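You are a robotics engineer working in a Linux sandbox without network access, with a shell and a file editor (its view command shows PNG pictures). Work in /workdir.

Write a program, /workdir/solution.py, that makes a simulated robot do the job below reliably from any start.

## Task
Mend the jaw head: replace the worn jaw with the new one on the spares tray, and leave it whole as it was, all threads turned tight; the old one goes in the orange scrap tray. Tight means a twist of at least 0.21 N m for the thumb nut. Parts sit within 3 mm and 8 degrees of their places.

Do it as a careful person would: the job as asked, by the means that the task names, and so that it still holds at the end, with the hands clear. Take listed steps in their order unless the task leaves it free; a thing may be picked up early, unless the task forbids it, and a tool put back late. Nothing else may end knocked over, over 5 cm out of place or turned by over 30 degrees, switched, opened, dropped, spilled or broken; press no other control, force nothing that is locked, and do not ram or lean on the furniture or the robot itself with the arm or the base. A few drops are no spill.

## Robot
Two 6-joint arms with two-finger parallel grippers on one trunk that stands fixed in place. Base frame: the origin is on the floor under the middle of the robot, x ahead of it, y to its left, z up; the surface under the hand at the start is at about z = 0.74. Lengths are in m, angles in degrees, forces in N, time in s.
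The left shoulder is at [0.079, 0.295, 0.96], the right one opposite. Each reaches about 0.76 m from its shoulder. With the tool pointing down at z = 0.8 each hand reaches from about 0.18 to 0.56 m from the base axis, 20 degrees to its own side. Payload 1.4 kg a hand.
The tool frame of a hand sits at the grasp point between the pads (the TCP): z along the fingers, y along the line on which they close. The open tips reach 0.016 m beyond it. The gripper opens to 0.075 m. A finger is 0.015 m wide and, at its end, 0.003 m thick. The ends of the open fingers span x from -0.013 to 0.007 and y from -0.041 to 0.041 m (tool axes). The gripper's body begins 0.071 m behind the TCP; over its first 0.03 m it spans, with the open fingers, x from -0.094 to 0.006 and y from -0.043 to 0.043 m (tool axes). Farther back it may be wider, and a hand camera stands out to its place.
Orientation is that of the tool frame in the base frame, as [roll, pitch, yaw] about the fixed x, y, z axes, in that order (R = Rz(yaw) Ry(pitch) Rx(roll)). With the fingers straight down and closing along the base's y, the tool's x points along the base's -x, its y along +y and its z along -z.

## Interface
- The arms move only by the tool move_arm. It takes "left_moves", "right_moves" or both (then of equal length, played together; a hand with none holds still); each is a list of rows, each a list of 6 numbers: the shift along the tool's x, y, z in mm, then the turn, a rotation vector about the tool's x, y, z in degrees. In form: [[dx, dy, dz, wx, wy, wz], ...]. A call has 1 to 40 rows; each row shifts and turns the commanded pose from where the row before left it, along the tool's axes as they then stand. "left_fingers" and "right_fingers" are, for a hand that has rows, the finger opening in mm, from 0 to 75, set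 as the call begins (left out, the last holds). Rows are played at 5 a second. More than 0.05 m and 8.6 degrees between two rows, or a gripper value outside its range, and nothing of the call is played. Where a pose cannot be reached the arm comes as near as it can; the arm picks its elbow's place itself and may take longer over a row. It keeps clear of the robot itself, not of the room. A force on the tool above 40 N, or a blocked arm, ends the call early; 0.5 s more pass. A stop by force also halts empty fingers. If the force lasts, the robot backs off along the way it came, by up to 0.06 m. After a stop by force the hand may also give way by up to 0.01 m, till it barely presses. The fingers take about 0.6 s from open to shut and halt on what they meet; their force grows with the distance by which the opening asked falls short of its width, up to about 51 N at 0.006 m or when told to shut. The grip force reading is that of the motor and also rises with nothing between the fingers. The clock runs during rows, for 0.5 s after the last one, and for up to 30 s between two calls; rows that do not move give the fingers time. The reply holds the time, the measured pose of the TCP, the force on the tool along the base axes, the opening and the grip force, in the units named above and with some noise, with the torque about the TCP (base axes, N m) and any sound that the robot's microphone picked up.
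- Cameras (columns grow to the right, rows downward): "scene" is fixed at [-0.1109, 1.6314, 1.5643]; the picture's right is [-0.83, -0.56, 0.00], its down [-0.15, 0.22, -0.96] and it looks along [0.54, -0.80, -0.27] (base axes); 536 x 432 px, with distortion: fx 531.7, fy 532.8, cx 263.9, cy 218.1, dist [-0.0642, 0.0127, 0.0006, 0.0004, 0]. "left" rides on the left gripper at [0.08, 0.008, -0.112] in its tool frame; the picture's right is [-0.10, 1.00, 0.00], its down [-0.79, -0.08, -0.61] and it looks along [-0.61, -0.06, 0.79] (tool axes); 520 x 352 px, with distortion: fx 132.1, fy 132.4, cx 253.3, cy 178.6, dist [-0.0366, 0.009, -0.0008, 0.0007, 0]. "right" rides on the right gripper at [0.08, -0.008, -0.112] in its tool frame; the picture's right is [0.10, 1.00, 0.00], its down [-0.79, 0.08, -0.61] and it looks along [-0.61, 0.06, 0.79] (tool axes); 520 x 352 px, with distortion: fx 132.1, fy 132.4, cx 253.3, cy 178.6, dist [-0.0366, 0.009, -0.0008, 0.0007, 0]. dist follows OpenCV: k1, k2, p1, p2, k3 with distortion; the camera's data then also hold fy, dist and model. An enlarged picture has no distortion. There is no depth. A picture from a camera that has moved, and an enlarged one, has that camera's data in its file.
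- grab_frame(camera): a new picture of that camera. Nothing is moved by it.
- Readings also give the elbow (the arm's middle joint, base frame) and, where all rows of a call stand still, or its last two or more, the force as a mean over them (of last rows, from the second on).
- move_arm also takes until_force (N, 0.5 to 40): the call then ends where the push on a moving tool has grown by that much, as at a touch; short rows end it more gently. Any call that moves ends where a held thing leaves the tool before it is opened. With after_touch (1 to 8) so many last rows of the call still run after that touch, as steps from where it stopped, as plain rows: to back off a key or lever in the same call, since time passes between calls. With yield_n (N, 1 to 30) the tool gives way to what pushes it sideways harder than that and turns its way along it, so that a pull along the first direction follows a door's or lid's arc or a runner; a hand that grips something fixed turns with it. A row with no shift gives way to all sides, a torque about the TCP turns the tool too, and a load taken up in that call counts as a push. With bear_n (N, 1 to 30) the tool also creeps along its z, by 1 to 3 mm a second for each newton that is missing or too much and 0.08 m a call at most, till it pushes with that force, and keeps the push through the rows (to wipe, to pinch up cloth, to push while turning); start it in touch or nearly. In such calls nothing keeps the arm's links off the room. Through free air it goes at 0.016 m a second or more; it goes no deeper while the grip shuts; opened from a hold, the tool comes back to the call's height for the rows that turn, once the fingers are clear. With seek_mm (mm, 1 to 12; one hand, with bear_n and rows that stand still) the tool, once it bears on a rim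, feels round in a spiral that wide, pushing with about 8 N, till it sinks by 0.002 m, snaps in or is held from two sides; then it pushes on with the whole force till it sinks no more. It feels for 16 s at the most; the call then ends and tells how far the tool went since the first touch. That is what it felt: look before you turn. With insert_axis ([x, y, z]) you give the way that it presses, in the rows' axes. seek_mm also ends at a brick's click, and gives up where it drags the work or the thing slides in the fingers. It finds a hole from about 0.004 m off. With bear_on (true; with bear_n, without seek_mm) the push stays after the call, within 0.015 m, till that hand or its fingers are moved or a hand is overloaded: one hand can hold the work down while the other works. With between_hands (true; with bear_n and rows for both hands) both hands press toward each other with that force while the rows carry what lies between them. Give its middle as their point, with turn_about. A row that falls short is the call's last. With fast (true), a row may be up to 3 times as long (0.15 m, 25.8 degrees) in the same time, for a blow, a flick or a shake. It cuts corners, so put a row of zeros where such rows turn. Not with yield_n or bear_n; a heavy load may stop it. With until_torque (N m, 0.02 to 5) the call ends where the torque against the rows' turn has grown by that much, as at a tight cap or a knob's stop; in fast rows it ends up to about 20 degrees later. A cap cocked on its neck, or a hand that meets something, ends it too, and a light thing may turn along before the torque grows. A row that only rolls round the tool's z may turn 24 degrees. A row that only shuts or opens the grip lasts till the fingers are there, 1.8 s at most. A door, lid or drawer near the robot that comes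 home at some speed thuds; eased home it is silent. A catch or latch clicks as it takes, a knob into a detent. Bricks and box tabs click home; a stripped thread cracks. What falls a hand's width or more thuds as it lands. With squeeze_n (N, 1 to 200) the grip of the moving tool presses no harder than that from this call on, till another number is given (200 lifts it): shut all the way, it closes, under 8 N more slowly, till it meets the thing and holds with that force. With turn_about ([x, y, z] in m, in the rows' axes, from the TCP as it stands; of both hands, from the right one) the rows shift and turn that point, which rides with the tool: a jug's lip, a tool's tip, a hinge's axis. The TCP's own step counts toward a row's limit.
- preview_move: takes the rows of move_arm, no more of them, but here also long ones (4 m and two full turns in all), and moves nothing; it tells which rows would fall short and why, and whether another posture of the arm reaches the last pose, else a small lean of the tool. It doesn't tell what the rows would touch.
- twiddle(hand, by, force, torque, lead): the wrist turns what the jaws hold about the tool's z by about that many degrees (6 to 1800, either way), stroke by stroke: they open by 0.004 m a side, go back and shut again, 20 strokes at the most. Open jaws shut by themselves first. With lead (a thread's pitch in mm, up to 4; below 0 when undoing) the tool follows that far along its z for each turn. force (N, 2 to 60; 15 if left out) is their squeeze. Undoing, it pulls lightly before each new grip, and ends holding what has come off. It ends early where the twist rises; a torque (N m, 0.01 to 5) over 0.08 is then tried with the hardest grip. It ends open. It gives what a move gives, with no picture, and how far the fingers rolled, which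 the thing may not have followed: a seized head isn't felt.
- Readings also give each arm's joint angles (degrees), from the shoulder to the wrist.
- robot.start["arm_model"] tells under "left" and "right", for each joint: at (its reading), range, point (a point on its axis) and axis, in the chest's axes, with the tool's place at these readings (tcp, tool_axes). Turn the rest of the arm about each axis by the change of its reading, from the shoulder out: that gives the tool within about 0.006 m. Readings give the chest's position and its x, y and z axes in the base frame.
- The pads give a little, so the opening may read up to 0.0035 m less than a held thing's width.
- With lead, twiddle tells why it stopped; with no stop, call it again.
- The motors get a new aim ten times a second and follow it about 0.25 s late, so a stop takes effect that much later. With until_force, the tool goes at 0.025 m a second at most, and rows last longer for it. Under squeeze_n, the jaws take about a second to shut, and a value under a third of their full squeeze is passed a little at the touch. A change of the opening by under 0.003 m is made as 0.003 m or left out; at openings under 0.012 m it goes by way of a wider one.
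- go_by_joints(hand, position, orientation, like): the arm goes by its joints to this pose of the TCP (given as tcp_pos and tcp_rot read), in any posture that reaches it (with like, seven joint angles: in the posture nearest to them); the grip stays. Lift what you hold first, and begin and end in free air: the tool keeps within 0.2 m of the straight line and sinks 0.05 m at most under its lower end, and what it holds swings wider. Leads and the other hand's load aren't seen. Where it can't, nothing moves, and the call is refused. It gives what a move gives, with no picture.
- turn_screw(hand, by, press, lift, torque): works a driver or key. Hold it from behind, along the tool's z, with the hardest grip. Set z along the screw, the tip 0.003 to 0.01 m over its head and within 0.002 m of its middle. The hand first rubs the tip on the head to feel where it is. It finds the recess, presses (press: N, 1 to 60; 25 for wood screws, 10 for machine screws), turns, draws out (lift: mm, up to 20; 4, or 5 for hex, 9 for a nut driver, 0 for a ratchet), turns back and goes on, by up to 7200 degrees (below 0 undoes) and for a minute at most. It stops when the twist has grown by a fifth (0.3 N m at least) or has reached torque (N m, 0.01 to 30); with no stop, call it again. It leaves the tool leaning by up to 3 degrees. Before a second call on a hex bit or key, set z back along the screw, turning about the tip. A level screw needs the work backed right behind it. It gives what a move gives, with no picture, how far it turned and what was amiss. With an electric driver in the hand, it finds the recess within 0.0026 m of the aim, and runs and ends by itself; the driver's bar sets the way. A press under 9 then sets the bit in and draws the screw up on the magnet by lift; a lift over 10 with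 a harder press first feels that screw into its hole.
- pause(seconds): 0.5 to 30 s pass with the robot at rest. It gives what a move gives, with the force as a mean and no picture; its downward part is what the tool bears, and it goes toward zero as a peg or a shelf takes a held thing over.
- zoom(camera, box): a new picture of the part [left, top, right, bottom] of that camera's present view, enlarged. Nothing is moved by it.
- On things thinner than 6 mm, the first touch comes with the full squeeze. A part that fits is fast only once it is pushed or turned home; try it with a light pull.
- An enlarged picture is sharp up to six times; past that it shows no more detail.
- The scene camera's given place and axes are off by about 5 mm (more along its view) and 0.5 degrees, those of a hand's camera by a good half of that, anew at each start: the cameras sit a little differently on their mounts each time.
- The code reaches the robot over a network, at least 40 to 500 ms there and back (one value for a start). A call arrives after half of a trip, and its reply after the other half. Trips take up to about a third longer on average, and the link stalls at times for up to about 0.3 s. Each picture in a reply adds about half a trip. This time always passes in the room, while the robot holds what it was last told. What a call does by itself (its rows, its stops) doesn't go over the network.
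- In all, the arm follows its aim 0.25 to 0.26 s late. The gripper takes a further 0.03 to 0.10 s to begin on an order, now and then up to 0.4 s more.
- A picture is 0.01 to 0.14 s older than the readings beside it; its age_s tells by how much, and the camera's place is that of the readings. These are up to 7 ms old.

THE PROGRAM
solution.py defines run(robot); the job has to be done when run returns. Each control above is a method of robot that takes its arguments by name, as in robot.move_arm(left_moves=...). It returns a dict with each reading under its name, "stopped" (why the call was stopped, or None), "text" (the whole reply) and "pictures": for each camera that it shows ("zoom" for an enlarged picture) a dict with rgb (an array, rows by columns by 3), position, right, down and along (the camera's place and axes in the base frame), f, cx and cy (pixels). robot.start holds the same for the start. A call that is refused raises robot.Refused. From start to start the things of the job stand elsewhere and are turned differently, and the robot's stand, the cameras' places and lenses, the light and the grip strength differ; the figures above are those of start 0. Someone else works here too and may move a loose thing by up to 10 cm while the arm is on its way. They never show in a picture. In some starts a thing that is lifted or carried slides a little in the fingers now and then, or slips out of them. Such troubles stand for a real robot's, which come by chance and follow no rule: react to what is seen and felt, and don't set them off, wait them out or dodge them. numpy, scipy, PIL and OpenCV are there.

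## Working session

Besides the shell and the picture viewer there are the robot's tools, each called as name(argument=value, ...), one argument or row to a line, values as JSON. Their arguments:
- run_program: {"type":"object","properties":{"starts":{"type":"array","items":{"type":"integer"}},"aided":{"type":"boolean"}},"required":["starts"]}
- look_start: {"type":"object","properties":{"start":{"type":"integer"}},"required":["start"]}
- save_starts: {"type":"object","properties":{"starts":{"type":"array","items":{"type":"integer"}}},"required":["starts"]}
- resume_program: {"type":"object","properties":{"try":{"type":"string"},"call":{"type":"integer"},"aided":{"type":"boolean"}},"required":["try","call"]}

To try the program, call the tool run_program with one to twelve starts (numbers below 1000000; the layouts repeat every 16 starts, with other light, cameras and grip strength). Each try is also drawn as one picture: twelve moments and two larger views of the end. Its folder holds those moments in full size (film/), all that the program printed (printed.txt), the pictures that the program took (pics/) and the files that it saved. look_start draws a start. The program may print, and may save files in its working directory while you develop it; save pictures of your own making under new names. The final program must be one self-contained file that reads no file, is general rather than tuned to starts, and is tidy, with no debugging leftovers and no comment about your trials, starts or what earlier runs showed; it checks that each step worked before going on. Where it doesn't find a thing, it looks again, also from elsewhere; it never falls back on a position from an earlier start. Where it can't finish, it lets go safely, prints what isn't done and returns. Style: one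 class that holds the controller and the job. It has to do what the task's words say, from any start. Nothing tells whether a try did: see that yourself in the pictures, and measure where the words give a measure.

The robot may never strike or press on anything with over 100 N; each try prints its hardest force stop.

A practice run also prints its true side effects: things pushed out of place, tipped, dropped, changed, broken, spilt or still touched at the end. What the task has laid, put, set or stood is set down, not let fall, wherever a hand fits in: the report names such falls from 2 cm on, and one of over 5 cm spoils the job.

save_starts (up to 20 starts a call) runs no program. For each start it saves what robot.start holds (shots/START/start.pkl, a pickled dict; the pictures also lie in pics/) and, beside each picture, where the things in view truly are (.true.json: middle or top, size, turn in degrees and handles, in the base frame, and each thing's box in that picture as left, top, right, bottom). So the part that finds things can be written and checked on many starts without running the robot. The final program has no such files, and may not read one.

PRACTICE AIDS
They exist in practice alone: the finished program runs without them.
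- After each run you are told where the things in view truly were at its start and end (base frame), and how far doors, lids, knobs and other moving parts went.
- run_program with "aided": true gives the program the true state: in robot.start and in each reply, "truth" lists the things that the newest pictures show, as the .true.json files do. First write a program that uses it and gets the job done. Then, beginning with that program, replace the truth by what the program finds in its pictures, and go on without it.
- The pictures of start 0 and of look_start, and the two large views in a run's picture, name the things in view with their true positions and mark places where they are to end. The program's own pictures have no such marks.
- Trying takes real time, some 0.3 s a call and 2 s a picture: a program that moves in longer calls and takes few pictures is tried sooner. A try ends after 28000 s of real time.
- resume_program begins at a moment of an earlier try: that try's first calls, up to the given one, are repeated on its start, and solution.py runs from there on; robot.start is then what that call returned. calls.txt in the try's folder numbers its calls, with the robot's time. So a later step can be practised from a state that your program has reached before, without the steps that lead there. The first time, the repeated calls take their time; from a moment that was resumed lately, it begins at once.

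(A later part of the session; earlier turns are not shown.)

```bash
cd /workdir && ls dev && wc -l dev/*.py
```

```text
again.py
ba.py
base.py
bias.py
build.py
dbg.py
dig.sh
ed.py
fallsim.py
final.py
fing.py
fit_fingers.py
fit_open.py
fit_open2.py
full.py
gen.py
gen_test.py
geo.py
hugsim.py
job.py
job_013.py
job_018.py
job_019.py
job_023.py
job_024.py
job_025.py
job_026.py
job_030.py
job_035.py
job_old.py
kin.py
lus.py
offl.py
parts.py
parts_013.py
parts_019.py
parts_024.py
parts_030.py
parts_035.py
plansim.py
seg.sh
settle_stats.py
sheet.py
solution_028.py
solution_030.py
tools.py
tr.sh
trunk.py
vis.py
vis_013.py
vis_019.py
vis_024.py
vis_035.py
x1.py
x10.py
x11.py
x12.py
x2.py
x3.py
x4.py
x5.py
x6.py
x7.py
x8.py
x9.py
      4 dev/again.py
     40 dev/ba.py
     58 dev/base.py
     24 dev/bias.py
      8 dev/build.py
     82 dev/dbg.py
     10 dev/ed.py
     16 dev/fallsim.py
     28 dev/final.py
     12 dev/fing.py
     31 dev/fit_fingers.py
     36 dev/fit_open.py
     34 dev/fit_open2.py
      3 dev/full.py
     33 dev/gen.py
     24 dev/gen_test.py
     33 dev/geo.py
     15 dev/hugsim.py
   1363 dev/job.py
    947 dev/job_013.py
   1090 dev/job_018.py
   1111 dev/job_019.py
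   1182 dev/job_023.py
   1193 dev/job_024.py
   1271 dev/job_025.py
   1276 dev/job_026.py
   1284 dev/job_030.py
   1348 dev/job_035.py
    473 dev/job_old.py
     27 dev/kin.py
     13 dev/lus.py
     15 dev/offl.py
    184 dev/parts.py
     89 dev/parts_013.py
    133 dev/parts_019.py
    152 dev/parts_024.py
    169 dev/parts_030.py
    175 dev/parts_035.py
     53 dev/plansim.py
      6 dev/settle_stats.py
     11 dev/sheet.py
   1874 dev/solution_028.py
   1874 dev/solution_030.py
     27 dev/tools.py
     20 dev/trunk.py
    479 dev/vis.py
    357 dev/vis_013.py
    383 dev/vis_019.py
    400 dev/vis_024.py
    474 dev/vis_035.py
     27 dev/x1.py
      6 dev/x10.py
      7 dev/x11.py
     14 dev/x12.py
     23 dev/x2.py
     18 dev/x3.py
     36 dev/x4.py
     17 dev/x5.py
     16 dev/x6.py
     15 dev/x7.py
     11 dev/x8.py
     28 dev/x9.py
  20162 total
```

```bash
cd /workdir && cat dev/build.py dev/final.py dev/offl.py; cat /tmp/t7.py
```

```text
import sys,re
def body(f): return re.sub(r'^from (vis|parts|job) import \*\n','',open('/workdir/dev/'+f).read(),flags=re.M)
blob='None'; first=0
if len(sys.argv)>2:
    n,b=open(sys.argv[2]).read().split(); blob=repr(b); print('resume at call',n)
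    m=re.search(r'ck_(\d+)',sys.argv[2]); first=int(m.group(1)) if m else 0
src=body('vis.py')+body('parts.py')+body('job.py')+'\n'+body('dbg.py')+'\nBLOB = '+blob+'\nFIRST = %d\n'%first+open(sys.argv[1]).read()
open('/workdir/solution.py','w').write(src); compile(src,'solution.py','exec')
"""strips the debug hooks and joins the sources into the final solution.py"""
import ast, re, sys
HOOKS=('log','show','state','noted','traced','checkpoint')
def body(f): return re.sub(r'^from (vis|parts|job) import \*\n','',open('/workdir/dev/'+f).read(),flags=re.M)
src=body('vis.py')+'\n\n'+body('parts.py')+'\n\n'+body('job.py')
lines=src.split('\n'); drop=set()
for n in ast.walk(ast.parse(src)):
    hook=isinstance(n,ast.Expr) and isinstance(n.value,ast.Call) and isinstance(n.value.func,ast.Attribute) and n.value.func.attr in HOOKS and getattr(n.value.func.value,'id','')=='self'
    if hook or isinstance(n,ast.FunctionDef) and n.name in HOOKS: drop|=set(range(n.lineno-1,n.end_lineno))
src='\n'.join(l for i,l in enumerate(lines) if i not in drop).rstrip()+'\n\n\ndef run(robot):\n    JawHeadJob(robot).run()\n'
src=re.sub(r'\n{4,}','\n\n\n',src)
out=sys.argv[1] if len(sys.argv)>1 else '/workdir/solution.py'
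open(out,'w').write(src); tree=ast.parse(src)
# lint
names=[n.id for n in ast.walk(tree) if isinstance(n,ast.Name) and isinstance(n.ctx,ast.Load)]+[n.attr for n in ast.walk(tree) if isinstance(n,ast.Attribute)]
for n in ast.walk(tree):
    if isinstance(n,ast.FunctionDef):
        if n.name not in names and n.name not in('__init__',): print('unused def',n.name)
        loads={m.id for m in ast.walk(n) if isinstance(m,ast.Name) and isinstance(m.ctx,ast.Load)}
        for m in ast.walk(n):
            if isinstance(m,ast.Name) and isinstance(m.ctx,ast.Store) and m.id not in loads and m.id!='_': print('unused local',n.name,m.id)
        for a in n.args.args:
            if a.arg not in loads and a.arg!='self': print('unused arg',n.name,a.arg)
for n in tree.body:
    if isinstance(n,ast.Assign):
        for m in ast.walk(n.targets[0]):
            if isinstance(m,ast.Name) and m.id not in names: print('unused const',m.id)
L=src.split('\n'); print(len(L),'lines; over 130:',sum(len(l)>130 for l in L),'over 120:',sum(len(l)>120 for l in L),'max',max(map(len,L)))
"""offline harness: a job restored from a checkpoint that looks through one saved picture"""
import sys,glob,re,time; sys.path.insert(0,'/workdir/dev')
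from tools import *
exec(open('/workdir/dev/dbg.py').read())
class Off(Dbg):
    quiet=True
    def __init__(s,ck): super().__init__(None,open(ck).read().split()[1])
    def use(s,f,side=None):
        s.d=load(glob.glob(f)[0]); s.arm=s.active if side is None else s.arms[SIDES.index(side)]; return s.d
    def camera(s,arm): return s.d['cams'][arm.side]
    def snap(s,*a): return s.d['pic']
    def hand_in_view(s,arm): return moved_solids(gripper_solids(74.9),s.d['mounts'][arm.side])
    def show(s,*a): pass
    def log(s,*a):
        if not s.quiet: print(*a)
import sys; sys.path.insert(0,'/workdir/dev')
from offl import *
R='runs/035_start2035/'; j=Off(R+'ck_7t1.txt'); w=j.worn; w.lost=False
w.pose=untwist(np.array([-12.5,-30.5,30.,31.5,-79.8,-114.6]))
def why(T,gap):
    A=[raised(T,z) for z in (0,15,30,50)]; out=set()
    names=[('base',BASE['edges'][:,:3],BASE['solids'])]+[(t.name,points_of(t,t.pose),moved_solids(t.shape['solids'],raised(t.pose,-2))) for t in j.things_but(w)]
    F=np.vstack([apply(a,finger_shape(gap)['edges'][:,:3]) for a in A])
    for n,E,S in names:
        P=np.vstack([apply(inv(a),E) for a in A])
        if any_within(P,gripper_solids(gap)): out.add(n[-3:])
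        if any_within(P,[CAMERA_HOUSING]): out.add('cam')
        if any_within(F,S): out.add(n[-3:]+'*')
    return ','.join(sorted(out)) or 'OK'

for p,roll,yaws,gaps in [((13,y,18),-90,(0,180),(54,49,44)) for y in (0,3,6)]+[((4,y,21.5),-90,(0,180),(61,56,51)) for y in (0,4)]:
    print(p,roll)
    for yaw in yaws:
        out=[]
        for tilt in (-42,-36,-25,-10,4,12,20,28,36,43):
            g=frame(p)@turn([roll,0,0])@pointing([0,0,0],yaw,tilt); T=w.pose@g
            T=pointing(apply(T,[1,0,10]),bearing(T),tilt_of(T)); g=inv(w.pose)@T
            gap=j.fitting_gap(w,T,gaps); b=round(bearing(T))
            out.append('%d:%s'%(tilt,'%d%s'%(gap,[round(j.room(a,w,w.pose,g,gaps)) for a in j.arms]) if gap else why(T,gaps[-1])))
        print('   ',yaw,'bearing',b,' '.join(out))
```

```bash
cd /workdir && cat dev/parts.py
```

```text
from vis import *

# ---------------------------------------------------------------- the parts (mm, each standing on z = 0)

STUDS = (-70.0, 70.0)
POCKETS = (45.0, 135.0, -135.0, -45.0)
PITCH, THREAD_LENGTH = 1.25, 7.5
HEAD_BOX = np.array([[-88.0, -114, 0], [78, 114, 95]])
TRAY_FLOOR = 4.0
LOWEST_TILT, HIGHEST_TILT = -39, 45     # of the fingers that set a part down on the table


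def hull(points):
    """Half spaces (normal, offset) of the convex hull of the points."""
    faces = np.unique(ConvexHull(points).equations.round(5), axis=0)
    return np.c_[faces[:, :3], -faces[:, 3]]


def octagon(x, y, corner):
    half = np.array([[corner - x, -y], [x - corner, -y], [x, corner - y], [x, y - corner]], float)
    return np.vstack([half, -half])


def jaw_seat(angle):
    return frame([0, 0, 20], angle) @ frame([30, 0, 0])


def base_shape():
    """What stays on the table: the bolted plate with its posts, studs and pockets."""
    plate = rect(-58, 78, -92, 92)
    edges = [loop(plate, 16.1, step=5), loop(plate, 4.3, step=5), circle(66.5, 0, 5.3, 64.4, 8)]
    rods = [(66.5, 0, 5.5, 20, 64)]
    for y in STUDS:
        side = np.sign(y)
        edges += [circle(0, y, 9, 20, 16), circle(0, y, 9, 65, 20), circle(0, y, 3.1, 85.3, 10),
                  circle(0, side * 104, 4.7, 7.8, 10), loop(rect(-12, 12, *sorted([side * 92, side * 114])), 4, 4)]
        rods += [(0, y, 9, 20, 65), (0, y, 3.9, 65, 83.5)]
    walls = [prism(rect(*r), 0, 6.5) for r in ((-10, 18, 10.6, 14.6), (-10, 18, -14.6, -10.6), (17.6, 21.6, -15, 15))]
    return shape(edges, rods, [prism(plate, 0, 17)] + [s for a in POCKETS for s in moved_solids(walls, jaw_seat(a))])


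def nut_shape():
    edges = [circle(0, 0, 15, 4.5, 32), circle(0, 0, 15, 13.7, 32), circle(0, 0, 4.1, 14, 12),
             circle(0, 0, 9, 0, 28), circle(0, 0, 4.6, 0, 12)]
    return shape(edges, [(0, 0, 15, 4.3, 14), (0, 0, 9, 0, 4.3)])


def bridge_shape():
    plate = rect(-21.2, 21.2, -86, 86)
    edges = [loop(plate, 0.6, step=4), loop(plate, 7.9, step=4), circle(0, 0, 19.8, 29.8, 36), circle(0, 0, 20, 8, 36)]
    return shape(edges + [circle(0, y, 4.2, 8, 12) for y in STUDS], [(0, 0, 20, 8, 30)], [prism(plate, 0, 8)])


def ring_shape():
    tab, slot = rect(-88, -53, -7, 7), np.c_[octagon(9.1, 4.35, 2.7), np.zeros(8)]
    edges = [circle(0, 0, 53.7, 0, 80), circle(0, 0, 53.7, 8, 80), circle(0, 0, 16.3, 8, 24), circle(-79, 0, 6, 32, 14)]
    edges += [loop(apply(frame(yaw=a) @ frame([-24.1, 24.1, 0], 4.8), slot)[:, :2], 8) for a in (0, 90, 180, 270)]
    for z in (0, 8):
        edges += [segment([*a, z], [*b, z]) for a, b in zip(tab[[2, 3, 0]], tab[[3, 0, 1]])]
    return shape(edges, [(0, 0, 53.7, 0, 8), (-79, 0, 7, 8, 30)], [prism(tab, 0, 8)])


def jaw_shape():
    body = np.array([[-17, -5.4], [-11.1, -10], [17, -10], [17, 10], [-11.1, 10], [-17, 5.4]], float)
    edges = [loop(body, 0), loop(body, 36), uprights(body, 0, 36, 10),
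             circle(4, 0, 4, 36, 12), circle(4, 0, 4, 41.7, 12)]
    return shape(edges, [(4, 0, 4, 36, 41.7)], [prism(body, 0, 36)])


def worn_jaw_shape():
    """A jaw with the bright scores that wear has left on both its flanks."""
    scores = ((30.0, -0.6), (22.8, -0.2), (18.7, 0.0), (11.7, 0.5))
    marks = [(segment([-8.7, 10 * side, z - rise * side], [15.7, 10 * side, z + rise * side]), [0, side, 0])
             for z, rise in scores for side in (1, -1)]
    return dict(jaw_shape(), marks=marks)


@lru_cache(maxsize=None)
def finger_shape(gap):
    """The outlines of both fingers in the tool's frame, as the hand's camera sees them."""
    far = [(-10.7, 0, 8), (-17.9, 0.07, 0), (-31.4, 1.0, -15), (-49.2, 2.16, -35)]
    outer = [(6.57, 2.59, 15), (6.55, 3.96, 8), (6.47, 5.39, 0),
             (6.75, 7.54, -12.84), (6.74, 16.84, -35), (6.98, 24.9, -55)]
    tip = [(5.6, 0.5, 16), (5.6, 2, 16)]
    lines = [(np.array(line) + [0, gap / 2, 0]) * [1, side, 1] for line in (far, outer, tip) for side in (1, -1)]
    return shape([segment(a, b, 6) for line in lines for a, b in zip(line, line[1:])])


@lru_cache(maxsize=None)
def gripper_solids(gap):
    """What the gripper hides, a little enlarged, in the tool's frame."""
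    tip = [(8, -1, 17), (8, 4, 17), (-3, -1, 17), (-3, 4, 17), (8, -1, -14), (8, 9, -14), (-31, -1, -14), (-31, 5, -14)]
    root = [(8, -1, -12), (8, 9, -12), (-29, -1, -12), (-29, 5, -12),
            (8, 0, -71), (8, 33, -71), (-75, 1, -71), (-75, 25, -71)]
    fingers = [hull((np.array(p) + [0, gap / 2, 0]) * [1, side, 1]) for p in (tip, root) for side in (1, -1)]
    return fingers + [prism(rect(-94, 9, -65, 65), -220, -62)]


BASE = base_shape()

# colour: the mask that it shows in; period: the turn after which it looks the same; step: the search's step in turn;
# falls: the turns after which it can lie flat when it has fallen over; steepest: how far it may lean against a thing;
# pad: where the fingers take it; yaws: from which sides they put it in; holds: other grips (pad, roll, yaws);
# widths: along its axes; weight (N) and its middle; entry: how far it slides down to its seat.
KINDS = dict(
    nut=dict(shape=nut_shape(), colour='brass', period=20, step=20,
             falls=((180, 0, 0), (0, 90, 0)), steepest=180,
             pad=(0, 0, 9), yaws=(0,), holds=(),
             widths=(30, 30, 14), weight=0.7, middle=(0, 0, 9), entry=12.3),
    bridge=dict(shape=bridge_shape(), colour=None, period=180, step=6,
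                falls=((0, 90, 0),), steepest=100,
                pad=(0, 0, 19), yaws=(0, 180),
                holds=(((0, 0, 21), 0, (30, -30, 150, -150, 60, -60, 120, -120)),),
                widths=(40, 40, 30), weight=2.4, middle=(0, 0, 9), entry=20.3),
    ring=dict(shape=ring_shape(), colour=None, period=360, step=6,
              falls=(), steepest=80,
              pad=(-79, 0, 21), yaws=(-80, 80),
              holds=(((-79, 0, 21), 0, (-55, 55, -110, 110, -25, 25, -145, 145, 0, 180)),),
              widths=(14, 14, 32), weight=1.9, middle=(-12, 0, 5), entry=7.0),
    jaw=dict(shape=jaw_shape(), colour='brass', period=360, step=15,
             falls=((90, 0, 0), (-90, 0, 0), (0, 90, 0), (0, -90, 0)), steepest=180,
             pad=(1, 0, 23), yaws=(180, 0),
             holds=(((1, 0, 23), 0, (90, -90)), ((1, 0, 9), 0, (0, 180, 90, -90)), ((1, 0, 31), 0, (0, 180, 90, -90)),
                    ((-8, 0, 18), 0, (0, 180)), ((12, 0, 18), 0, (0, 180)), ((4, 0, 21.5), 90, (0, 180))),
             widths=(34, 20, 43), weight=1.9, middle=(0, 0, 18), entry=8.0))
WORN = dict(name='worn jaw', shape=worn_jaw_shape(), colour='brown')


def points_of(thing, pose):
    return apply(pose, thing.shape['edges'][:, :3])


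def resting(part, T):
    """The part turned as T is, with its middle over the origin and its lowest point on the table."""
    R = frame(R=T[:3, :3])
    return frame([*-apply(R, part.middle)[:2], -points_of(part, R)[:, 2].min()]) @ R


def lies(part):
    """For each face that the part can rest on, its poses over the origin."""
    poses = [resting(part, turn(fall)) for fall in ((0, 0, 0), *part.falls)]
    return [[frame(yaw=a) @ T for a in range(0, part.period if abs(T[2, 2]) > 0.5 else 360, part.step)] for T in poses]


def attitudes(part):
    """Poses, with the part's middle at the origin, that cover all the ways in which it may lean."""
    return [turn(v) @ frame(yaw=a) @ frame(-np.array(part.middle))
            for v in lattice(part.steepest, 20) for a in range(0, part.period, 20)]


def spun(part, pose, rotvec):
    """The pose turned about the part's middle and its own axes."""
    return pose @ tipped(np.eye(4), part.middle, rotvec)


def lookalikes(part, pose):
    """The pose turned end for end and by quarters, which changes the part's outline little."""
    return [spun(part, spun(part, pose, [0, a, 0]), [0, 0, b]) for a in (0, 90, 180, 270) for b in (0, 180)]


def alike(part, A, B):
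    """Whether two poses of the part are all but the same."""
    swing = inv(A) @ B
    near = np.linalg.norm(apply(A, part.middle) - apply(B, part.middle)) < 6
    return near and lean(swing) < 12 and abs(wrap(heading(swing), part.period)) < 12


def width_in(part, grasp):
    """The part's width between the fingers in this grasp."""
    return part.widths[np.abs(grasp[:3, 1]).argmax()]


def openings(part, grasp):
    """Openings of the fingers with which they may come down round the part, the safest first."""
    return [width_in(part, grasp) + play for play in (18, 13, 8)]


def laid(part, grasp):
    """How the part comes down on the table in this grasp: as nearly upright as the hand can tilt."""
    roll = turn([-90 * (abs(grasp[2, 1]) > 0.7), 0, 0])
    tilt = tilt_of(roll @ grasp)
    left_over = min((0, 90, -90, 180, -180), key=lambda a: not LOWEST_TILT - 9 < tilt - a < HIGHEST_TILT + 9)
    swing = tilt - np.clip(tilt - left_over, LOWEST_TILT, HIGHEST_TILT)
    return resting(part, turn(frame(yaw=bearing(roll @ grasp))[:3, 1] * swing) @ roll)
```

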